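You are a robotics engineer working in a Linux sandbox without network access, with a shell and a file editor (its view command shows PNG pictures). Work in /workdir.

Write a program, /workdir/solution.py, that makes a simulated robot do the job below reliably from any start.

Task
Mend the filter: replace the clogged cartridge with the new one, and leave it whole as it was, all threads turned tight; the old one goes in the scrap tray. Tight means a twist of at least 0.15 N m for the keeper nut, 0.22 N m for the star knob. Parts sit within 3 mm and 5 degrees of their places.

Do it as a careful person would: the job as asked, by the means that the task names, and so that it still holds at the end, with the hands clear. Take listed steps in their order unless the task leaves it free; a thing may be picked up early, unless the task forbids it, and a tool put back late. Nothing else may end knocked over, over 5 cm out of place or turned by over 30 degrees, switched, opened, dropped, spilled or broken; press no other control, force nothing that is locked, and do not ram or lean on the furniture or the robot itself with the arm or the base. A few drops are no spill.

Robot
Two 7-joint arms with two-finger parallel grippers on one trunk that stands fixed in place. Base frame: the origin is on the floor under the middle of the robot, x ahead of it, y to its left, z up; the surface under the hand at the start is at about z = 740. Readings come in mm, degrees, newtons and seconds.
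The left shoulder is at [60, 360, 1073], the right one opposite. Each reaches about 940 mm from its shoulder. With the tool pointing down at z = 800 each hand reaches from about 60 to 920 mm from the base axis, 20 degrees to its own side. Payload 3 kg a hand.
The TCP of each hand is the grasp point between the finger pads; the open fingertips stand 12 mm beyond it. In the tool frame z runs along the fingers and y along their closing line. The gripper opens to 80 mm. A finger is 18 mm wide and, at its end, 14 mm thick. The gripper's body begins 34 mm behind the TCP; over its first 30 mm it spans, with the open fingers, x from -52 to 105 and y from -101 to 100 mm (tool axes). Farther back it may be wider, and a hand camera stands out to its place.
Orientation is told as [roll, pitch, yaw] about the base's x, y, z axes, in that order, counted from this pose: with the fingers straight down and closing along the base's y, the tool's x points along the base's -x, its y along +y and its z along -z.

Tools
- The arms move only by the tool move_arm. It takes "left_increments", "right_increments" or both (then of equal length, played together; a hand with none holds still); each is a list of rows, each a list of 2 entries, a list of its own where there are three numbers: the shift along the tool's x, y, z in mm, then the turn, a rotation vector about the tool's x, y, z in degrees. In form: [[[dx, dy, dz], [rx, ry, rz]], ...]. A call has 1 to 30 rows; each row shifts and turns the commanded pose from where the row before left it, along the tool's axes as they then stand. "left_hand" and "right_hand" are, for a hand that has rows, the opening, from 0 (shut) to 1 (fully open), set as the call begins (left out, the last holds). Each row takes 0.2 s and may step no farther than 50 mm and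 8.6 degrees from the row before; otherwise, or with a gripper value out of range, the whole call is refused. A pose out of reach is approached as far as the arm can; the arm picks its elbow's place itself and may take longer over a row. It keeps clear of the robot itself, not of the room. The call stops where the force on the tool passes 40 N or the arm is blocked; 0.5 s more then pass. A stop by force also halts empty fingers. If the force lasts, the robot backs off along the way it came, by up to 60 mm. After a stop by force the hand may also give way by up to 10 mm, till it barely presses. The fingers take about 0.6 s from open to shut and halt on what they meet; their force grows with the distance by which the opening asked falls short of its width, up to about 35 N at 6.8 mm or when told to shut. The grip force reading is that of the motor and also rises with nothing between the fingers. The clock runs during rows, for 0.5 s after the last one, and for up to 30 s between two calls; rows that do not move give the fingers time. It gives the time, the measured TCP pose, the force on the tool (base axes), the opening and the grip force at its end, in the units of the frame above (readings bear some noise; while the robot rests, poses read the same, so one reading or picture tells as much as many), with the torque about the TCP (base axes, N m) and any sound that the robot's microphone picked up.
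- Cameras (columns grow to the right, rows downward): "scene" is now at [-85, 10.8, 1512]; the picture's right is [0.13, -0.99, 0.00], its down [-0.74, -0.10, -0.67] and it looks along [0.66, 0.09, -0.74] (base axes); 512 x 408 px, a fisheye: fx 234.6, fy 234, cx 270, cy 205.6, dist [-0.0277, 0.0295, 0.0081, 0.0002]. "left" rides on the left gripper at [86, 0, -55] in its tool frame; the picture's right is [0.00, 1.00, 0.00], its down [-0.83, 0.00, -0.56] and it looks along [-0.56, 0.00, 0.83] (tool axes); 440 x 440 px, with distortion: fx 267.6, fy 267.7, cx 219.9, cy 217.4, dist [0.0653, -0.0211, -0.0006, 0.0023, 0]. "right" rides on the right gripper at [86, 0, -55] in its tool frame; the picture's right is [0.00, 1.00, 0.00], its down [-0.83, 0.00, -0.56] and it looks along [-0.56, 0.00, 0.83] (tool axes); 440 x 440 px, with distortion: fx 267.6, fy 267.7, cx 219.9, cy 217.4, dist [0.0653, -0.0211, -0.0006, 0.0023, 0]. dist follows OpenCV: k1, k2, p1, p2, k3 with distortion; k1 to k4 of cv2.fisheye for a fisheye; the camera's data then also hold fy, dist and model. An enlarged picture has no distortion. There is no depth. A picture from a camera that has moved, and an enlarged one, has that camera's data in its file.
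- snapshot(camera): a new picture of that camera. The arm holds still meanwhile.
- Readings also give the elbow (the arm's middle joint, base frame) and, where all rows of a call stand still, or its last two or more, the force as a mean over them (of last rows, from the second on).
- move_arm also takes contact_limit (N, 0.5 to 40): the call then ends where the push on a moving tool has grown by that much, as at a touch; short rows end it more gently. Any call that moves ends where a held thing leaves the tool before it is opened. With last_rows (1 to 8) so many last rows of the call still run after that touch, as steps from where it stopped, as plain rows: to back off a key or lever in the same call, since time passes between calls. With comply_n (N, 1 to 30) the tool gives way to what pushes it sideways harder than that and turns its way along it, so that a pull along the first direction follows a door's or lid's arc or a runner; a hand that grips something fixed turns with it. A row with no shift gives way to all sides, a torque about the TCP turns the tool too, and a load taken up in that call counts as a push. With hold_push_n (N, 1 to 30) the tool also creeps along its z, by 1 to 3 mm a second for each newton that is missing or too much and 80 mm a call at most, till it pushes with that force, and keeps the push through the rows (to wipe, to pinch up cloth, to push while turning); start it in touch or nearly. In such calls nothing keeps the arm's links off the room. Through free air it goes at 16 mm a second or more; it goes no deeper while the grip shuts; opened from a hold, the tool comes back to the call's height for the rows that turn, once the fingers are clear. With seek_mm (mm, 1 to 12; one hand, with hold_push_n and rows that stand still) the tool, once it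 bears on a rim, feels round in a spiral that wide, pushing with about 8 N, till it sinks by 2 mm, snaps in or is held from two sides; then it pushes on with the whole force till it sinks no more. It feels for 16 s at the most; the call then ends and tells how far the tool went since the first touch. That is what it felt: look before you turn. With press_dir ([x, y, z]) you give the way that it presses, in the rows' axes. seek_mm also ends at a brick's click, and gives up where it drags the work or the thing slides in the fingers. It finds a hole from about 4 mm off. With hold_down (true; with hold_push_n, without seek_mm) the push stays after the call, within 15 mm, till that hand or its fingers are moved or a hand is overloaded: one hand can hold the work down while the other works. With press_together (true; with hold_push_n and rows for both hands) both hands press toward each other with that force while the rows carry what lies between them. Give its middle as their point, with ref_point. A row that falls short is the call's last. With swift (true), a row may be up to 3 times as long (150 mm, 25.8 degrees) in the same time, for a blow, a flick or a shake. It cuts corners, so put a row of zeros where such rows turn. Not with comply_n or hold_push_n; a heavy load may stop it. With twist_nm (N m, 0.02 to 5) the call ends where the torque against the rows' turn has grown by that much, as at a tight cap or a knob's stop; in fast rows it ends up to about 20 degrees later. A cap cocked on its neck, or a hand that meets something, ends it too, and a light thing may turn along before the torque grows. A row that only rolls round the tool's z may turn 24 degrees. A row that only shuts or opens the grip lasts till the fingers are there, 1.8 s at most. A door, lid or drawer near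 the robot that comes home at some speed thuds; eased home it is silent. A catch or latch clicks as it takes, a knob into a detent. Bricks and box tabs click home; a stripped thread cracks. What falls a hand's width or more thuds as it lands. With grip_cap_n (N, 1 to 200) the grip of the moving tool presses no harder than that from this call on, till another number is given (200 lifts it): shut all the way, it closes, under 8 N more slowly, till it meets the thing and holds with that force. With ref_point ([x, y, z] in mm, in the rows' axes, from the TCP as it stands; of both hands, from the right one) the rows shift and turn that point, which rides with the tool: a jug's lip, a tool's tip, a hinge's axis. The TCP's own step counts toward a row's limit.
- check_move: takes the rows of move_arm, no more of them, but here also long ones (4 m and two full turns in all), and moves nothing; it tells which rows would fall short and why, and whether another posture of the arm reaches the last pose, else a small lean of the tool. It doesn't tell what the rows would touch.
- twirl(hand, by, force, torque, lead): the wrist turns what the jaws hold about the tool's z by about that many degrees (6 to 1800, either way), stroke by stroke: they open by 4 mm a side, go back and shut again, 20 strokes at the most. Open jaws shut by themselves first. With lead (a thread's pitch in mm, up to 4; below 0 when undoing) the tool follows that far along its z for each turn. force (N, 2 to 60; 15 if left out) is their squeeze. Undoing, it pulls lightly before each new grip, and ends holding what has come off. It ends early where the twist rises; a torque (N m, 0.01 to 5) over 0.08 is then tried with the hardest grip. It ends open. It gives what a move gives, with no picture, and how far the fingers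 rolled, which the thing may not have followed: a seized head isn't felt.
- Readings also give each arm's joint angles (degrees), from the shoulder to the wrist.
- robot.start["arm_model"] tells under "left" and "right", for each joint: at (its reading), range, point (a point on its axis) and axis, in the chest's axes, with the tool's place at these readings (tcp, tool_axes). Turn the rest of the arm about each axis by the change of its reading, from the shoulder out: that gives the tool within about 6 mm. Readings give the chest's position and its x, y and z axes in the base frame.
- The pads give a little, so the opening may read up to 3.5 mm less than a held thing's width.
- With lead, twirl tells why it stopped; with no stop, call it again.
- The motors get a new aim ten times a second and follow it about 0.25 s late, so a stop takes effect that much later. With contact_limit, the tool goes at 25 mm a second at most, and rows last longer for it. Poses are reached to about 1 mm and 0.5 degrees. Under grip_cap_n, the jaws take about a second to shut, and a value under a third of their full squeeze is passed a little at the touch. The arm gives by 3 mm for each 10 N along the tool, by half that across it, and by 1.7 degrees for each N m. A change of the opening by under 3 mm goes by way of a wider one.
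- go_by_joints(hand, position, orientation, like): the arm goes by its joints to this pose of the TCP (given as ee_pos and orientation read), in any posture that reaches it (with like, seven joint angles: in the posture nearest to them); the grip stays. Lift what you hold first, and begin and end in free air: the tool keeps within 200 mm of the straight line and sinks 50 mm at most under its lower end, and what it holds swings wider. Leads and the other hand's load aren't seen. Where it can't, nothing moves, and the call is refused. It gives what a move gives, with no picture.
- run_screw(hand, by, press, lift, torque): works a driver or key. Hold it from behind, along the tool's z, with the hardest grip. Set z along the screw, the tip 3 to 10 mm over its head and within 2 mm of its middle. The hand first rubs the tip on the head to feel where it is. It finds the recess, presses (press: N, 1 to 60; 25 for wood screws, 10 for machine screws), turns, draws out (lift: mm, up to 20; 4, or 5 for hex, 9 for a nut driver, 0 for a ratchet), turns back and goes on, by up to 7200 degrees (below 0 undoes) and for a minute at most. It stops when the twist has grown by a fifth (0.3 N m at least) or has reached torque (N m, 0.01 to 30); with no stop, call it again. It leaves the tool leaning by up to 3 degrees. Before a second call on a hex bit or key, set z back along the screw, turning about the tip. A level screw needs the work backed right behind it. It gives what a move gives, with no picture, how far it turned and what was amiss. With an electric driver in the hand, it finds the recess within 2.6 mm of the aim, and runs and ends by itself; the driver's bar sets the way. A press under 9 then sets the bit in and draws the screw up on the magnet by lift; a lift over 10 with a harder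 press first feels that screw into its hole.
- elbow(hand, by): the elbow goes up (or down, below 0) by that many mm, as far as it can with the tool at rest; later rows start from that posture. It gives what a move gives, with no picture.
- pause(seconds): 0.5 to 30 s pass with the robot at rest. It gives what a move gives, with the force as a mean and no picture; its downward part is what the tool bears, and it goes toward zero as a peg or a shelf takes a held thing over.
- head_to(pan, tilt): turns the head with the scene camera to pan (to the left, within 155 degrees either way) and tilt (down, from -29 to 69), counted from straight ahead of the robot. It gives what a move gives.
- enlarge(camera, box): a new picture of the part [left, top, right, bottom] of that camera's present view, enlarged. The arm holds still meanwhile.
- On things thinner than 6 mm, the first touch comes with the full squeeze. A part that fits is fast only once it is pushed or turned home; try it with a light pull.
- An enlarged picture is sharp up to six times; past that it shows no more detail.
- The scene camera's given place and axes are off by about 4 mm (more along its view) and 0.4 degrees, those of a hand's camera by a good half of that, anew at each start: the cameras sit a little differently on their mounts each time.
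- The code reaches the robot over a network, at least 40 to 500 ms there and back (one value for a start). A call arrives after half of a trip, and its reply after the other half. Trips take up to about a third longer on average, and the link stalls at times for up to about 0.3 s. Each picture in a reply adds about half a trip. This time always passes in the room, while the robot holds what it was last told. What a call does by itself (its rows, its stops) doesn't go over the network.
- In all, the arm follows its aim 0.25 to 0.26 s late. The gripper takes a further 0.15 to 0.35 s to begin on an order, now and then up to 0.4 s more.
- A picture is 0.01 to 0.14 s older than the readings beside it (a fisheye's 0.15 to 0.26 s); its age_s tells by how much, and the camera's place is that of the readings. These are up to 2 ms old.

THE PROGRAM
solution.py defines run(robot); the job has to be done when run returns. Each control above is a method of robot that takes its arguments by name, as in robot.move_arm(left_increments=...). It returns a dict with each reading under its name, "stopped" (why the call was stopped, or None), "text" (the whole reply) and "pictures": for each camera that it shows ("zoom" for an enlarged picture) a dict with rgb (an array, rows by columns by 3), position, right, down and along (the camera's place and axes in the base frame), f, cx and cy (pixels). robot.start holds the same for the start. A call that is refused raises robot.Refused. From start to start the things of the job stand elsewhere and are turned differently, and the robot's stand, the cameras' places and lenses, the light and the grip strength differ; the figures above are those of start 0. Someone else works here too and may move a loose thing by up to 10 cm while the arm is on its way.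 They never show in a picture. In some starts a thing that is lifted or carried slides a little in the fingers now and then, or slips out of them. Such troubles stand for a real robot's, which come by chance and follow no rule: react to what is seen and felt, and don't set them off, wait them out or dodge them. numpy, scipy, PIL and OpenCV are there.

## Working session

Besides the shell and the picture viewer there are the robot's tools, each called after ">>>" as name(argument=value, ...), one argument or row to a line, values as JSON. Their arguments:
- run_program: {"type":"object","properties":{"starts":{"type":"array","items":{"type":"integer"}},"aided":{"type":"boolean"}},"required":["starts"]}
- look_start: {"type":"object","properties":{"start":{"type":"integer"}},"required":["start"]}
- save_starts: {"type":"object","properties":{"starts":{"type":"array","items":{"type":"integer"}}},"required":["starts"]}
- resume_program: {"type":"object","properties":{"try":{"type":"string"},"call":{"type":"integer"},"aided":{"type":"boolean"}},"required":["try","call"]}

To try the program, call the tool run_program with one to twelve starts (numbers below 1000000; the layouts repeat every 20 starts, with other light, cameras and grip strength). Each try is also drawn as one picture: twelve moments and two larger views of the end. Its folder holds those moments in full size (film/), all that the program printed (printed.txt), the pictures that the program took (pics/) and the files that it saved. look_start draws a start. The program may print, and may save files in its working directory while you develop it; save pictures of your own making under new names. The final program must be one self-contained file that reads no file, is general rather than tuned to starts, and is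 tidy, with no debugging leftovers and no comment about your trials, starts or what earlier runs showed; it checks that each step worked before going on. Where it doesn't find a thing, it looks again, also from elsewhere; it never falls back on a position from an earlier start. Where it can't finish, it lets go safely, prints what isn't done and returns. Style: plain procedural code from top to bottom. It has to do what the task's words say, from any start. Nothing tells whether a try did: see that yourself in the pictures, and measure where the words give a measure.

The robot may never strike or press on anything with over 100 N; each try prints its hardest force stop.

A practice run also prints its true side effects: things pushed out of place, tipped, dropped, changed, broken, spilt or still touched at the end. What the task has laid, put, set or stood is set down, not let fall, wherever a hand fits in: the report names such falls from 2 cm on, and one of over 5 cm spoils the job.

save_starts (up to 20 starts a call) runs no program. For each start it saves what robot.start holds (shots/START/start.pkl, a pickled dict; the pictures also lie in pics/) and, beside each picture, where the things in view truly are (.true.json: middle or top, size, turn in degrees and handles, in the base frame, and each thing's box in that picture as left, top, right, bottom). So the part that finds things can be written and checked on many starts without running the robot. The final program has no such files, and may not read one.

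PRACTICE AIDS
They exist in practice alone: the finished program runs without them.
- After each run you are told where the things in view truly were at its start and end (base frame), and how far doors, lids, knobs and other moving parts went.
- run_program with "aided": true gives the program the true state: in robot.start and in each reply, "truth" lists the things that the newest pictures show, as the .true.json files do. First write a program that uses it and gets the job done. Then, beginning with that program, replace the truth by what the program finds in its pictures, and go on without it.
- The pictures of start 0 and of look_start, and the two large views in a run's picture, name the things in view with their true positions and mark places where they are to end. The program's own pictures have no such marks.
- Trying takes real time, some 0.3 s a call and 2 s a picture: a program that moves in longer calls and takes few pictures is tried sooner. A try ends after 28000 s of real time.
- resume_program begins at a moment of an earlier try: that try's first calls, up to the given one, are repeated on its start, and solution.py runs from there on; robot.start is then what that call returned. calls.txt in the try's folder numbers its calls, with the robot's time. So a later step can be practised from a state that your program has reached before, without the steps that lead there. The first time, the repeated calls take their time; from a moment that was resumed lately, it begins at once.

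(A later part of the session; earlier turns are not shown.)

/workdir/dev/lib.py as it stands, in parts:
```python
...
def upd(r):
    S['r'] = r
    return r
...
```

View /workdir/pics/a.png

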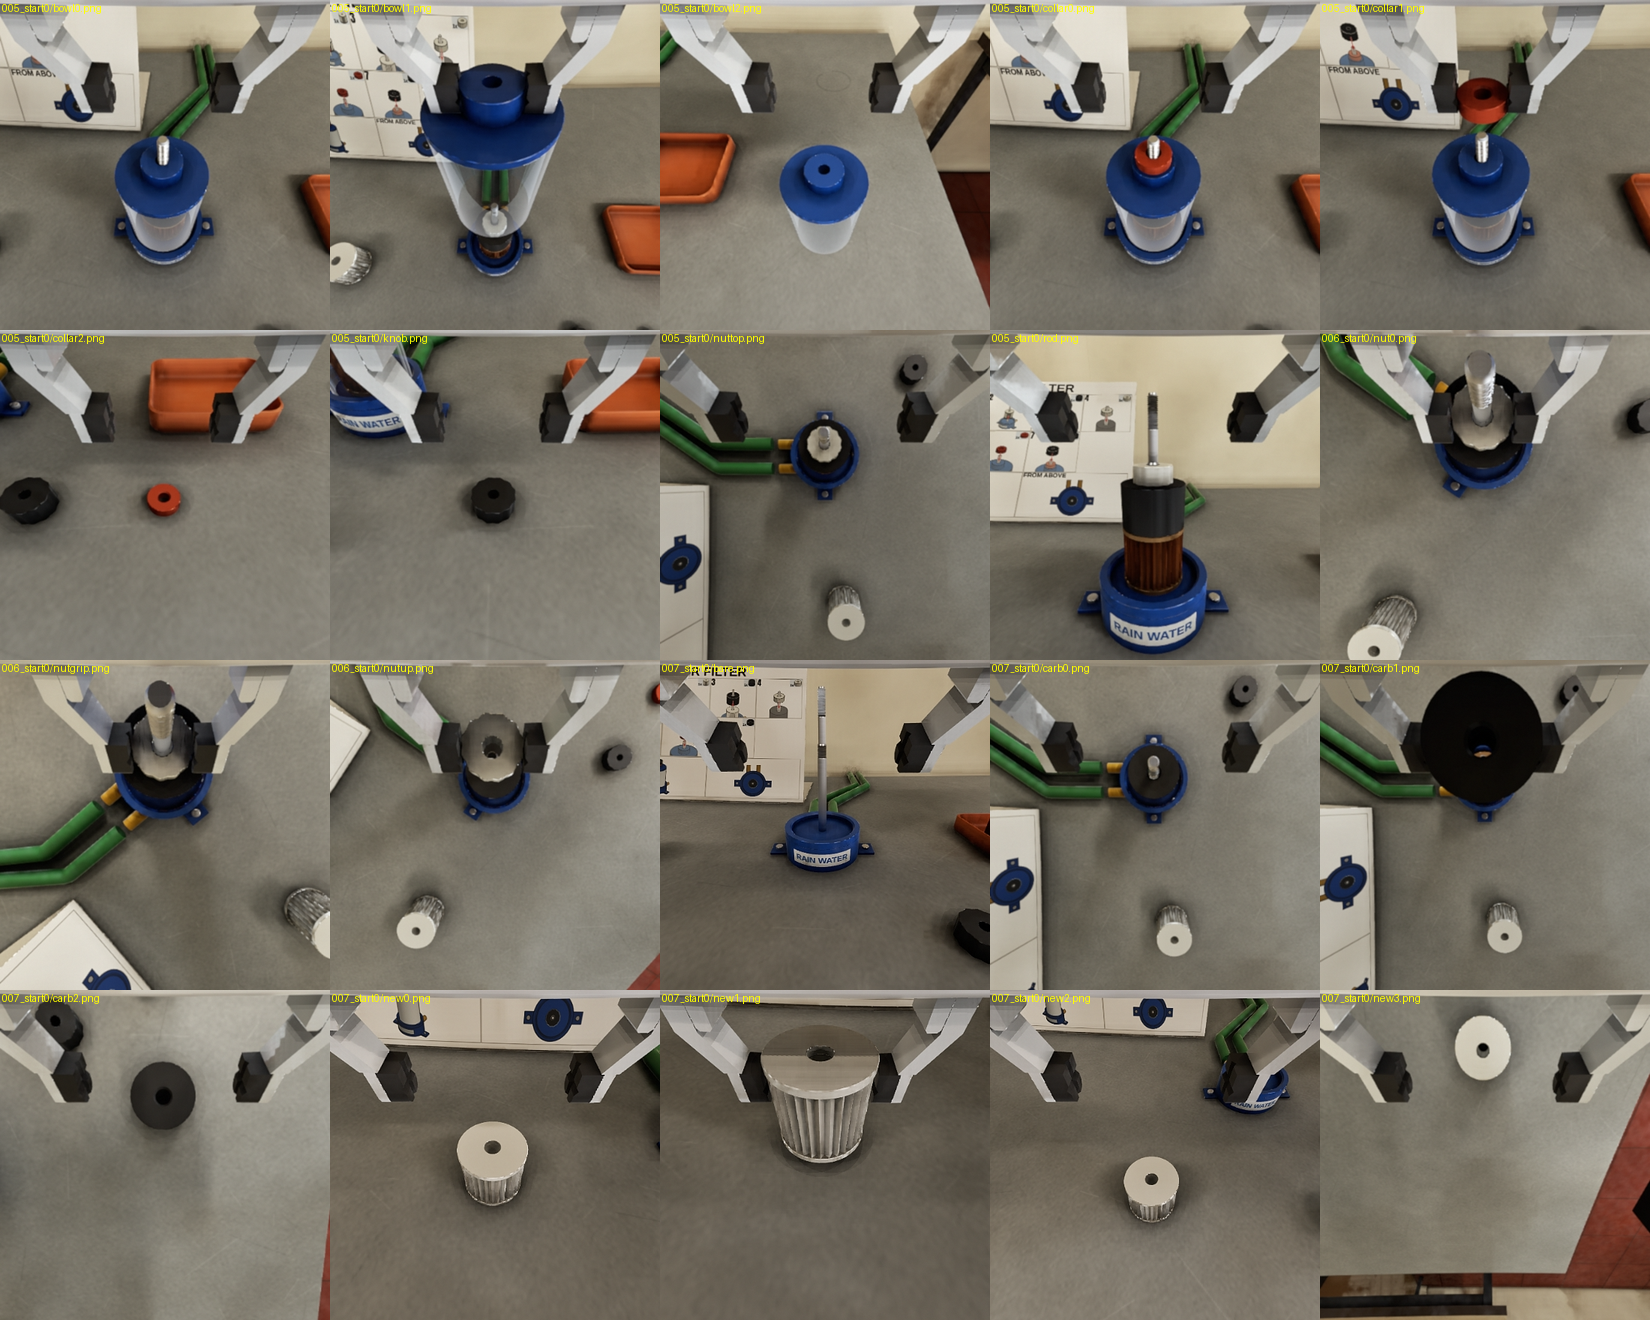

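View /workdir/pics/b.png

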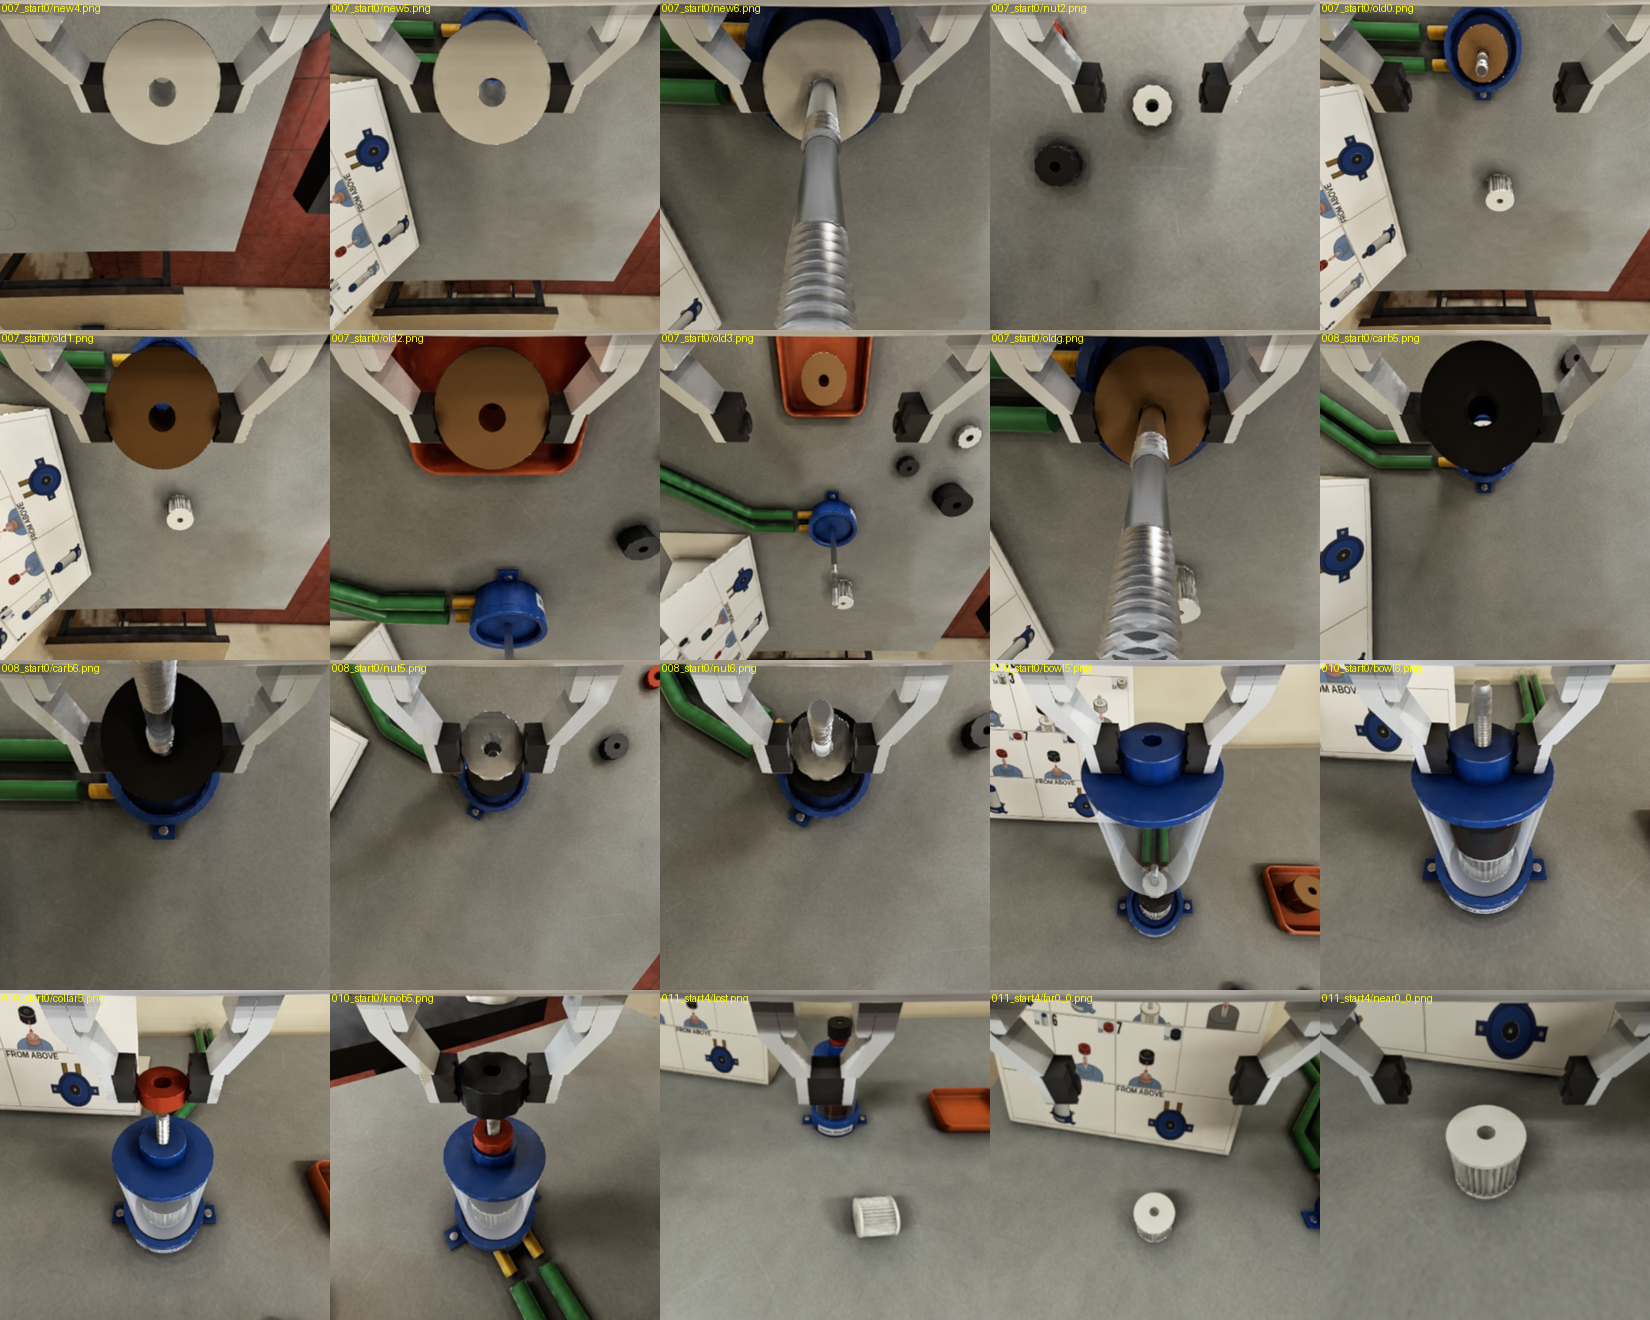

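```bash
cd /workdir; grep -v TRUTH runs/008_start0/printed.txt | tail -20 | cut -c1-175; echo; cut -c1-150 runs/009_start0/printed.txt | sed -n 4,22p; echo; tail -27 runs/010_start0/printed.txt | cut -c1-150 | head -14; grep -h pull runs/006_start0/printed.txt | cut -c1-130 | tail -5; grep -n "MOVED\|LOST" runs/011*/printed.txt | cut -c1-170
```

```text
turn t 1173.6 [685.3, 0.6, 878.9] [-0.3, 43.2, -126.4] F [2.2, 2.5, -0.7] T [0.05, 0.06, -0.01] op 30.3 35.3 J [13, 39, 23, 102, 73, 4, 80] stop None
turn t 1184.1 [685.2, 0.2, 877.8] [0.0, 43.2, -126.3] F [3.6, 4.1, 0.9] T [0.04, -0.06, -0.03] op 30.8 34.7 J [12, 39, 23, 102, 74, 3, 79] stop None
turn t 1195.0 [684.8, -0.4, 876.8] [0.2, 43.2, -125.7] F [0.7, 3.7, -0.4] T [0.01, 0.02, 0.03] op 31.2 35.2 J [12, 39, 24, 102, 74, 3, 79] stop None
turn t 1205.5 [685.4, 0.4, 876.3] [-0.3, 43.5, -126.1] F [-0.1, 1.7, 0.5] T [0.0, 0.04, -0.02] op 30.5 34.8 J [12, 39, 24, 102, 74, 4, 78] stop None
turn t 1215.7 [685.0, 0.2, 877.2] [-0.3, 43.3, -126.3] F [3.5, 3.5, 1.6] T [0.08, 0.07, -0.01] op 29.9 34.6 J [12, 39, 23, 102, 74, 4, 79] stop None
turn t 1226.2 [685.3, 0.6, 877.7] [0.0, 43.5, -105.9] F [-1.1, 0.6, 0.4] T [-0.03, 0.15, -0.08] op 29.5 34.5 J [10, 38, 20, 101, 60, 22, 76] stop stopped in row 10 (right hand
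inch t 1228.2 [685.3, 0.6, 877.7] [0.1, 43.5, -105.9] F [1.1, 0.5, -0.2] T [0.04, 0.11, 0.36] op 29.5 34.4 J [10, 38, 20, 101, 60, 22, 75] stop None
inch t 1229.6 [685.3, 0.6, 877.7] [0.2, 43.5, -106.8] F [1.1, 2.0, 1.2] T [0.06, 0.12, 0.43] op 29.5 34.3 J [10, 38, 20, 101, 61, 21, 76] stop None
inch t 1231.0 [685.3, 0.6, 877.7] [0.2, 43.5, -108.0] F [1.5, 0.0, -0.2] T [0.1, -0.04, 0.16] op 29.5 34.9 J [10, 38, 20, 102, 62, 20, 76] stop None
inch t 1232.5 [685.3, 0.6, 877.7] [0.3, 43.6, -108.6] F [2.6, 2.3, -0.2] T [0.09, 0.1, 0.45] op 29.5 34.6 J [10, 38, 20, 102, 62, 20, 76] stop None
inch t 1233.9 [685.3, 0.6, 877.7] [0.3, 43.7, -109.7] F [1.9, 2.6, 0.9] T [0.08, -0.07, 0.41] op 29.5 34.9 J [10, 38, 21, 102, 63, 18, 76] stop None
inch t 1235.3 [685.3, 0.6, 877.7] [0.2, 43.7, -110.8] F [0.5, 2.9, 0.9] T [0.04, -0.08, 0.29] op 29.5 34.7 J [10, 38, 21, 102, 64, 18, 76] stop None
inch t 1236.7 [685.2, 0.5, 877.7] [0.3, 43.8, -111.7] F [0.9, 1.8, 0.7] T [0.06, 0.12, 0.48] op 29.6 34.7 J [10, 38, 21, 102, 65, 17, 76] stop None
inch t 1238.2 [685.2, 0.4, 877.7] [0.3, 43.8, -112.7] F [0.1, 2.9, 0.6] T [0.02, 0.09, 0.4] op 29.6 34.8 J [11, 38, 21, 102, 66, 16, 76] stop None
inch t 1239.6 [685.2, 0.4, 877.7] [0.3, 43.9, -113.6] F [0.8, 1.6, 0.9] T [0.11, 0.22, 0.54] op 29.6 34.4 J [11, 38, 22, 102, 66, 15, 76] stop None
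inch t 1241.0 [685.3, 0.4, 877.7] [0.2, 43.5, -114.8] F [4.5, 3.3, 0.5] T [0.17, -0.1, 0.24] op 29.9 35.1 J [11, 38, 21, 103, 66, 14, 77] stop None
inch t 1242.4 [685.3, 0.4, 877.7] [0.3, 43.5, -115.7] F [0.9, 1.2, 0.3] T [-0.07, -0.24, 0.07] op 29.9 34.6 J [11, 38, 21, 103, 67, 13, 77] stop None
inch t 1243.9 [685.3, 0.5, 877.7] [0.3, 43.5, -116.6] F [1.4, 0.3, 0.7] T [-0.09, -0.22, 0.21] op 29.9 34.7 J [11, 38, 22, 103, 68, 12, 77] stop None
inch t 1245.3 [685.3, 0.5, 877.7] [0.3, 43.5, -117.4] F [2.4, 0.0, 0.7] T [0.13, 0.2, 0.61] op 30.0 34.7 J [11, 38, 22, 103, 68, 11, 77] stop None
inch t 1246.7 [685.3, 0.6, 877.7] [0.4, 43.5, -118.4] F [5.2, 1.7, -0.4] T [0.08, 0.09, 0.59] op 30.0 34.5 J [11, 38, 22, 103, 69, 10, 77] stop None

turn t 1230.2 [685.3, -1.0, 872.7] [0.3, 42.9, -83.5] F [-0.7, -0.3, 0.3] T [0.17, 0.03, 0.04] op 29.9 35.0 J [9, 42, 17, 93, 46, 42, 70] stop None
grip 46 t 1231.5 [685.6, -1.0, 872.9] [0.4, 42.9, -83.4] F [-0.4, -0.3, 0.3] T [-0.02, 0.01, 0.0] op 45.9 0.1 J [9, 42, 17, 93, 46, 43, 70] stop None
grip 0 t 1235.7 [684.7, 0.1, 873.6] [0.0, 42.9, -59.9] F [-0.4, -1.3, 1.3] T [-0.13, 0.24, 0.02] op 31.1 35.2 J [9, 51, 16, 76, 32, 65, 63] stop None
[-0.1, 42.9, -63.6] 31.1 [0.03, 0.05, 0.02, 0.03, 0.04] [([685.0, 0.0, 863.0], 59.0, 0)]
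[-0.1, 42.9, -67.7] 31.1 [-0.03, 0.07, -0.06, 0.09, 0.04] [([685.0, 0.0, 863.0], 55.0, 0)]
[0.0, 42.8, -71.8] 31.1 [0.08, 0.01, 0.07, 0.02, 0.07] [([685.0, 0.0, 863.0], 51.0, 0)]
[-0.2, 42.8, -75.8] 31.1 [-0.08, -0.05, 0.17, 0.19, -0.21] [([685.0, 0.0, 863.0], 47.0, 0)]
[-0.2, 42.8, -79.9] 31.1 [0.21, 0.05, 0.06, 0.07, 0.04] [([685.0, 0.0, 863.0], 43.0, 0)]
[0.4, 42.9, -83.6] 31.1 [0.19, 0.16, -0.04, 0.16, 0.31] [([685.0, 0.0, 863.0], 39.0, 0)]
[0.4, 42.8, -87.4] 31.1 [0.39, 0.11, 0.0, 0.37, -0.23] [([685.0, 0.0, 863.0], 36.0, 0)]
[0.3, 42.9, -91.8] 31.1 [-0.01, -0.15, 0.27, -0.14, 0.11] [([685.0, 0.0, 863.0], 35.0, 0)]
[0.3, 42.9, -95.7] 31.0 [0.32, -0.14, -0.17, -0.02, 0.28] [([685.0, 0.0, 863.0], 35.0, 0)]
[0.1, 42.9, -100.2] 30.3 [-0.19, -0.26, -0.38, -0.3, -0.32] [([685.0, 0.0, 863.0], 35.0, 0)]
[0.2, 43.0, -104.0] 30.2 [-0.16, -0.3, -0.34, -0.05, 0.02] [([685.0, 0.0, 863.0], 35.0, 0)]
[0.3, 42.9, -108.0] 29.7 [0.17, 0.22, 0.3, 0.33, 0.24] [([685.0, 0.0, 863.0], 34.0, 0)]
[0.3, 42.9, -111.8] 29.8 [0.44, 0.41, 0.28, -0.26, 0.27] [([685.0, 0.0, 863.0], 32.0, 0)]
[0.1, 42.9, -115.7] 29.8 [0.42, -0.02, 0.11, 0.26, -0.32] [([685.0, 0.0, 863.0], 29.0, 0)]
[0.0, 42.9, -119.6] 29.7 [0.35, -0.11, 0.05, 0.54, -0.22] [([685.0, 0.0, 863.0], 26.0, 0)]
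[0.2, 42.8, -123.4] 30.2 [0.67, 0.63, 0.12, 0.21, 0.22] [([685.0, 0.0, 863.0], 24.0, 0)]

grip 0 t 1471.2 [685.0, -0.0, 920.5] [0.0, -0.3, 60.2] F [1.5, 0.3, 0.6] T [-0.1, 0.01, -0.13] op 33.0 35.5 J [18, 40, 14, 82, -10, 57, -24] stop None
[0.0, -0.2, 58.0] 33.0 [-0.08, 0.05, 0.18, -0.12, 0.14] [([685.0, 0.0, 914.0], 40.0, 0)]
[0.0, -0.3, 55.9] 33.0 [0.01, -0.14, -0.17, -0.05, 0.19] [([685.0, 0.0, 914.0], 39.0, 0)]
[0.0, -0.3, 54.0] 33.0 [0.26, 0.11, 0.26, 0.15, -0.1] [([685.0, 0.0, 914.0], 39.0, 0)]
[0.0, -0.3, 51.8] 33.4 [0.33, 0.21, 0.21, -0.09, -0.18] [([685.0, 0.0, 914.0], 39.0, 0)]
[0.0, -0.2, 49.9] 32.9 [0.1, 0.16, 0.06, -0.16, -0.19] [([685.0, 0.0, 914.0], 39.0, 0)]
[0.0, -0.1, 48.0] 32.8 [-0.03, 0.09, 0.06, 0.08, -0.22] [([685.0, 0.0, 914.0], 39.0, 0)]
[0.0, -0.1, 46.0] 32.5 [0.06, -0.01, 0.01, -0.03, -0.25] [([685.0, 0.0, 914.0], 39.0, 0)]
[0.0, -0.1, 43.7] 32.2 [0.03, 0.02, -0.04, 0.04, -0.22] [([685.0, 0.0, 914.0], 40.0, 0)]
[0.0, 0.0, 41.8] 32.1 [-0.18, 0.17, -0.34, -0.12, 0.04] [([685.0, 0.0, 914.0], 40.0, 0)]
[0.0, 0.0, 40.2] 32.1 [-0.01, -0.26, 0.12, 0.06, -0.23] [([685.0, 0.0, 914.0], 40.0, 0)]
[0.1, 0.0, 41.9] 32.1 [0.19, -0.3, 0.24, 0.1, -0.28] [([685.0, 0.0, 914.0], 41.0, 0)]
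[0.1, -0.1, 44.0] 32.1 [-0.19, 0.27, 0.08, -0.28, -0.01] [([685.0, 0.0, 914.0], 44.0, 0)]
[0.1, 0.0, 45.8] 32.1 [-0.17, -0.25, 0.11, 0.17, -0.15] [([685.0, 0.0, 914.0], 45.0, 0)]
pull t 653.2 [684.8, 0.4, 882.0] [-0.5, 42.7, -55.2] F [4.4, 2.3, -2.3] T [-0.05, 0.15, -0.01] op 29.7 34.9 J [8.4, 52.9, 18.1, 72
pull t 666.1 [684.8, 0.0, 884.7] [0.2, 43.3, -54.9] F [0.9, -0.5, 0.7] T [-0.01, 0.0, -0.03] op 30.3 34.1 J [8.2, 52.6, 18.1, 72.5
pull t 678.2 [685.3, -0.0, 884.1] [-0.2, 43.1, -55.4] F [-2.8, -0.4, -0.2] T [0.01, 0.06, 0.01] op 30.3 34.6 J [8.4, 52.8, 17.9, 7
pull t 690.4 [685.3, 0.2, 884.6] [0.3, 43.1, -55.1] F [0.0, 0.4, -0.3] T [0.01, -0.03, -0.03] op 30.7 35.6 J [8.4, 52.4, 17.8, 72.
pull2 t 691.8 [685.3, -0.2, 887.5] [0.3, 43.1, -55.1] F [0.0, 0.1, -0.2] T [0.01, -0.04, 0.01] op 30.7 35.0 J [8.4, 52.1, 17.8, 72
runs/011_start13/printed.txt:14:MOVED early [560. 400. 765.] [([563.0, 397.0, 765.0], -167.0, 0)]
runs/011_start13/printed.txt:15:MOVED late [563. 397. 765.] [([513.0, 342.0, 765.0], -157.0, 0)]
runs/011_start14/printed.txt:18:MOVED early [450. 230. 765.] [([455.0, 231.0, 765.0], -48.0, 0)]
runs/011_start3/printed.txt:6:MOVED late [480. 330. 765.] [([559.0, 303.0, 765.0], -99.0, 0)]
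runs/011_start3/printed.txt:15:MOVED early [560. 400. 765.] [([564.0, 401.0, 765.0], -100.0, 0)]
runs/011_start4/printed.txt:13:LOST [([475.0, 52.0, 766.0], -175.0, 90)]
runs/011_start7/printed.txt:6:MOVED late [480. 330. 765.] [([425.0, 304.0, 765.0], -159.0, 0)]
```

```bash
cd /workdir; cat dev/lib.py > solution.py; cat >> solution.py <<'E'
def run(robot):
    upd(robot.start)
    h='right'
    def strip(r): return {k:v for k,v in r.items() if k!='pictures'}
    print(strip(robot.check_move(right_increments=[[[0,0,50],[0,0,0]]])))
    print(strip(robot.check_move(right_increments=[[[-100,0,50],[0,0,0]]]*5)))
    print(strip(robot.check_move(right_increments=[[[0,0,0],[0,0,30]]]*8)))
    print(strip(robot.check_move(right_increments=[[[0,100,0],[0,0,0]]]*4)))
    r=upd(robot.move_arm(right_increments=[[[0,0,0],[0,0,0]]])); t=r['time_s']
    for o in (0,1,0.5,0.5):
        r=upd(robot.move_arm(right_increments=[[[0,0,0],[0,0,0]]]+[[[0,0,0],[0,0,5]]]*2,right_hand=o)); print(r['time_s']-t,r['right_opening']); t=r['time_s']
    for o in (0,1,0.5,0.5):
        r=upd(robot.move_arm(right_increments=[[[0,0,0],[0,0,0]]],right_hand=o)); print(r['time_s']-t,r['right_opening']); t=r['time_s']
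    r=robot.head_to(pan=0,tilt=45); print(list(r), list(r['pictures']))
E
```

```text
(no output)
```

>>> run_program(
  starts=[0],
  aided=true,
)

```text
start 0: the program ran to its end; ended at 14 s after 14 calls; force stops 0; side effects: none; picture: runs/012_start0/film.png
truly, at the start (base frame, mm): new cartridge middle [655.0, 234.0, 765.0], turned 123.0 degrees; carbon block middle [685.0, 0.0, 838.0], turned -90.0 degrees; filter bowl middle [685.0, 0.0, 833.0], turned -90.0 degrees; sealing collar middle [685.0, 0.0, 901.0], turned -90.0 degrees; star knob middle [685.0, 0.0, 914.0], turned -90.0 degrees; clogged cartridge middle [685.0, 0.0, 795.0], turned -90.0 degrees; scrap top [700.0, -270.0, 744.0], turned -90.0 degrees; scrap tray middle [700.0, -270.0, 752.0], turned -90.0 degrees
truly, at the end (base frame, mm): new cartridge middle [655.0, 234.0, 765.0], turned 123.0 degrees; carbon block middle [685.0, 0.0, 838.0], turned -90.0 degrees; filter bowl middle [685.0, 0.0, 833.0], turned -90.0 degrees; sealing collar middle [685.0, 0.0, 901.0], turned -90.0 degrees; star knob middle [685.0, 0.0, 914.0], turned -90.0 degrees; clogged cartridge middle [685.0, 0.0, 795.0], turned -90.0 degrees; scrap top [700.0, -270.0, 744.0], turned -90.0 degrees; scrap tray middle [700.0, -270.0, 752.0], turned -90.0 degrees
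0.0, 914.0], 'size': [34.0, 32.0, 16.0], 'yaw': -90.0, 'tilt': 0, 'foot_top_z': [906.0, 922.0]}, {'name': 'clogged cartridge', 'centre': [685.0, 0.0, 795.0], 'size': [52.0, 52.0, 50.0], 'yaw': -90.0, 'tilt': 0, 'foot_top_z': [770.0, 820.0]}, {'name': 'scrap', 'top': [700.0, -270.0, 744.0], 'size': [124.0, 104.0], 'yaw': -90.0}, {'name': 'scrap tray', 'centre': [700.0, -270.0, 752.0], 'size': [130.0, 110.0, 25.0], 'yaw': -90.0, 'tilt': 0, 'foot_top_z': [740.0, 765.0]}]}
{'stopped': None, 'text': 'right hand would fall short: row 3, 4 (row 3: the arm would meet the other arm; short by 40.0 mm and 0.0 degrees; no clear posture reaches the last pose from here)', 'right hand would fall short': 'row 3, 4 (row 3: the arm would meet the other arm; short by 40.0 mm and 0.0 degrees; no clear posture reaches the last pose from here)', 'truth': [{'name': 'new cartridge', 'centre': [655.0, 234.0, 765.0], 'size': [52.0, 52.0, 50.0], 'yaw': 123.0, 'tilt': 0, 'foot_top_z': [740.0, 790.0]}, {'name': 'carbon block', 'centre': [685.0, 0.0, 838.0], 'size': [52.0, 52.0, 36.0], 'yaw': -90.0, 'tilt': 0, 'foot_top_z': [820.0, 856.0]}, {'name': 'filter bowl', 'centre': [685.0, 0.0, 833.0], 'size': [75.0, 75.0, 127.0], 'yaw': -90.0, 'tilt': 0, 'foot_top_z': [770.0, 897.0]}, {'name': 'sealing collar', 'centre': [685.0, 0.0, 901.0], 'size': [26.0, 25.0, 9.0], 'yaw': -90.0, 'tilt': 0, 'foot_top_z': [897.0, 906.0]}, {'name': 'star knob', 'centre': [685.0, 0.0, 914.0], 'size': [34.0, 32.0, 16.0], 'yaw': -90.0, 'tilt': 0, 'foot_top_z': [906.0, 922.0]}, {'name': 'clogged cartridge', 'centre': [685.0, 0.0, 795.0], 'size': [52.0, 52.0, 50.0], 'yaw': -90.0, 'tilt': 0, 'foot_top_z': [770.0, 820.0]}, {'name': 'scrap', 'top': [700.0, -270.0, 744.0], 'size': [124.0, 104.0], 'yaw': -90.0}, {'name': 'scrap tray',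 'centre': [700.0, -270.0, 752.0], 'size': [130.0, 110.0, 25.0], 'yaw': -90.0, 'tilt': 0, 'foot_top_z': [740.0, 765.0]}]}
1.9000000000000001 0.0
2.1 80.0
1.5999999999999996 40.0
1.2999999999999998 40.0
1.4000000000000004 0.0
1.4000000000000004 79.6
1.299999999999999 39.6
0.8000000000000007 39.6
['stopped', 'text', 'time_s', 'left_ee_pos', 'left_orientation', 'left_ft_force', 'left_wrist_torque', 'left_opening', 'left_finger_force', 'left_joint angles', 'left_elbow', 'right_ee_pos', 'right_orientation', 'right_ft_force', 'right_wrist_torque', 'right_opening', 'right_finger_force', 'right_joint angles', 'right_elbow', 'chest position', 'chest axes', 'head pan, tilt', 'truth', 'pictures'] []
```

```bash
cd /workdir; head -4 runs/012_start0/printed.txt | sed "s/'truth'.*//" | cut -c1-520; grep -h "pull\|^turn" runs/006_start0/printed.txt | cut -c1-100 | sed -n '3,8p;41,60p'; sed -n 8,14p runs/011_start13/printed.txt | cut -c1-150
```

```text
{'stopped': None, 'text': 'every row is in reach', 'every row is in reach': '', 
{'stopped': None, 'text': 'right hand would fall short: row 3, 4, 5 (row 3: the arm is stretched; short by 19.0 mm and 0.0 degrees; no clear posture reaches the last pose from here)', 'right hand would fall short': 'row 3, 4, 5 (row 3: the arm is stretched; short by 19.0 mm and 0.0 degrees; no clear posture reaches the last pose from here)', 
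{'stopped': None, 'text': 'right hand would fall short: row 6, 7, 8 (row 6: joint 2, 7 at its end (1 is at the shoulder); short by 1.0 mm and 30.0 degrees; another posture of the arm reaches the last pose)', 'right hand would fall short': 'row 6, 7, 8 (row 6: joint 2, 7 at its end (1 is at the shoulder); short by 1.0 mm and 30.0 degrees; another posture of the arm reaches the last pose)', 
{'stopped': None, 'text': 'right hand would fall short: row 3, 4 (row 3: the arm would meet the other arm; short by 40.0 mm and 0.0 degrees; no clear posture reaches the last pose from here)', 'right hand would fall short': 'row 3, 4 (row 3: the arm would meet the other arm; short by 40.0 mm and 0.0 degrees; no clear posture reaches the last pose from here)', 
turn t 330.3 [685.0, -0.1, 873.9] [-0.1, 42.8, -55.0] F [-1.8, -1.6, 0.7] T [-0.07, 0.04, 0.01] op 3
pull t 331.8 [685.0, 0.0, 873.9] [-0.6, 42.9, -55.6] F [3.3, 1.6, -5.6] T [-0.14, 0.24, 0.02] op 30.
turn t 343.5 [685.4, -0.5, 874.0] [0.1, 42.9, -54.8] F [2.3, -3.2, -0.3] T [-0.11, 0.04, 0.0] op 30.
pull t 344.9 [685.4, -0.5, 874.0] [0.2, 42.8, -54.7] F [3.2, -2.4, -2.1] T [-0.06, -0.06, -0.03] op 
turn t 355.6 [684.6, 0.7, 873.3] [0.1, 43.0, -55.1] F [-0.7, -0.7, 0.3] T [-0.13, 0.11, 0.0] op 30.6
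pull t 357.0 [684.6, 0.7, 873.3] [0.2, 43.0, -55.2] F [-0.1, -2.3, -7.9] T [0.06, -0.2, -0.01] op 30
turn t 565.0 [685.0, 0.1, 880.0] [-0.1, 42.5, -54.9] F [-2.2, -0.8, 1.9] T [0.06, 0.01, 0.02] op 31.
pull t 566.5 [684.9, 0.1, 880.0] [-0.1, 42.5, -55.0] F [0.5, -0.2, -3.2] T [0.01, -0.04, 0.04] op 31
turn t 577.2 [684.8, 0.2, 879.3] [0.1, 42.9, -54.6] F [2.0, 1.0, 2.2] T [0.02, -0.01, 0.02] op 30.9 
pull t 578.6 [684.9, 0.2, 879.3] [0.1, 42.9, -54.8] F [2.2, 0.4, -6.6] T [0.02, -0.05, 0.03] op 30.9
turn t 589.2 [685.1, 0.1, 879.5] [-0.2, 42.7, -55.1] F [-2.6, -0.9, 1.9] T [0.06, 0.0, 0.01] op 31.2
pull t 590.7 [685.1, 0.1, 879.5] [-0.3, 42.7, -55.2] F [-2.5, -0.5, -1.1] T [0.02, -0.1, 0.03] op 31
turn t 601.4 [685.0, 0.2, 880.5] [0.1, 43.4, -54.7] F [-1.5, 0.3, 1.9] T [0.01, -0.06, -0.01] op 30.
pull t 602.8 [685.0, 0.2, 880.5] [0.1, 43.4, -54.7] F [1.7, -0.8, -6.7] T [0.01, -0.03, 0.01] op 30.
turn t 613.4 [685.1, -0.3, 881.2] [-0.3, 42.9, -55.0] F [2.1, -2.1, 0.4] T [-0.18, 0.14, 0.04] op 30
pull t 614.9 [685.1, -0.3, 881.2] [-0.4, 42.9, -55.1] F [3.0, -0.6, -3.2] T [-0.23, 0.14, -0.05] op 
turn t 625.6 [685.4, -0.8, 881.4] [0.1, 43.0, -54.8] F [8.1, 3.8, 0.4] T [-0.21, 0.07, 0.06] op 30.3
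pull t 627.1 [685.4, -0.8, 881.4] [0.1, 43.1, -54.9] F [7.4, 1.7, -0.9] T [-0.21, 0.06, -0.04] op 30
turn t 638.7 [684.9, -0.2, 880.9] [0.5, 43.1, -54.3] F [6.7, -0.3, -0.3] T [-0.14, 0.0, 0.04] op 29.
pull t 640.2 [684.9, -0.2, 880.9] [-0.1, 43.1, -54.8] F [8.7, 0.7, -2.9] T [-0.35, 0.25, -0.01] op 2
turn t 651.8 [684.7, 0.4, 882.0] [-0.3, 42.6, -55.1] F [4.8, 3.9, 0.2] T [-0.11, 0.36, 0.01] op 29.7
pull t 653.2 [684.8, 0.4, 882.0] [-0.5, 42.7, -55.2] F [4.4, 2.3, -2.3] T [-0.05, 0.15, -0.01] op 29
turn t 664.7 [684.8, -0.4, 883.2] [0.4, 43.3, -54.6] F [4.7, 1.7, 2.3] T [-0.01, -0.03, -0.03] op 30
pull t 666.1 [684.8, 0.0, 884.7] [0.2, 43.3, -54.9] F [0.9, -0.5, 0.7] T [-0.01, 0.0, -0.03] op 30.3
turn t 676.8 [685.3, 0.1, 882.4] [-0.2, 43.1, -55.3] F [-2.1, 1.1, 0.0] T [0.01, 0.03, -0.01] op 30.
pull t 678.2 [685.3, -0.0, 884.1] [-0.2, 43.1, -55.4] F [-2.8, -0.4, -0.2] T [0.01, 0.06, 0.01] op 3
 held 74.1 50.5 [([1.0, 0.0, -15.0], 0)]
 held 76.5 50.5 [([1.0, -0.0, -15.0], 0)]
GRIP 50.1 29.8 None
 held 97.3 50.1 [([4.0, -0.0, -15.0], 0)]
 held 100.3 50.1 [([4.0, 0.0, -15.0], 0)]
 held 102.7 50.1 [([3.0, -0.0, -15.0], 0)]
MOVED early [560. 400. 765.] [([563.0, 397.0, 765.0], -167.0, 0)]
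```

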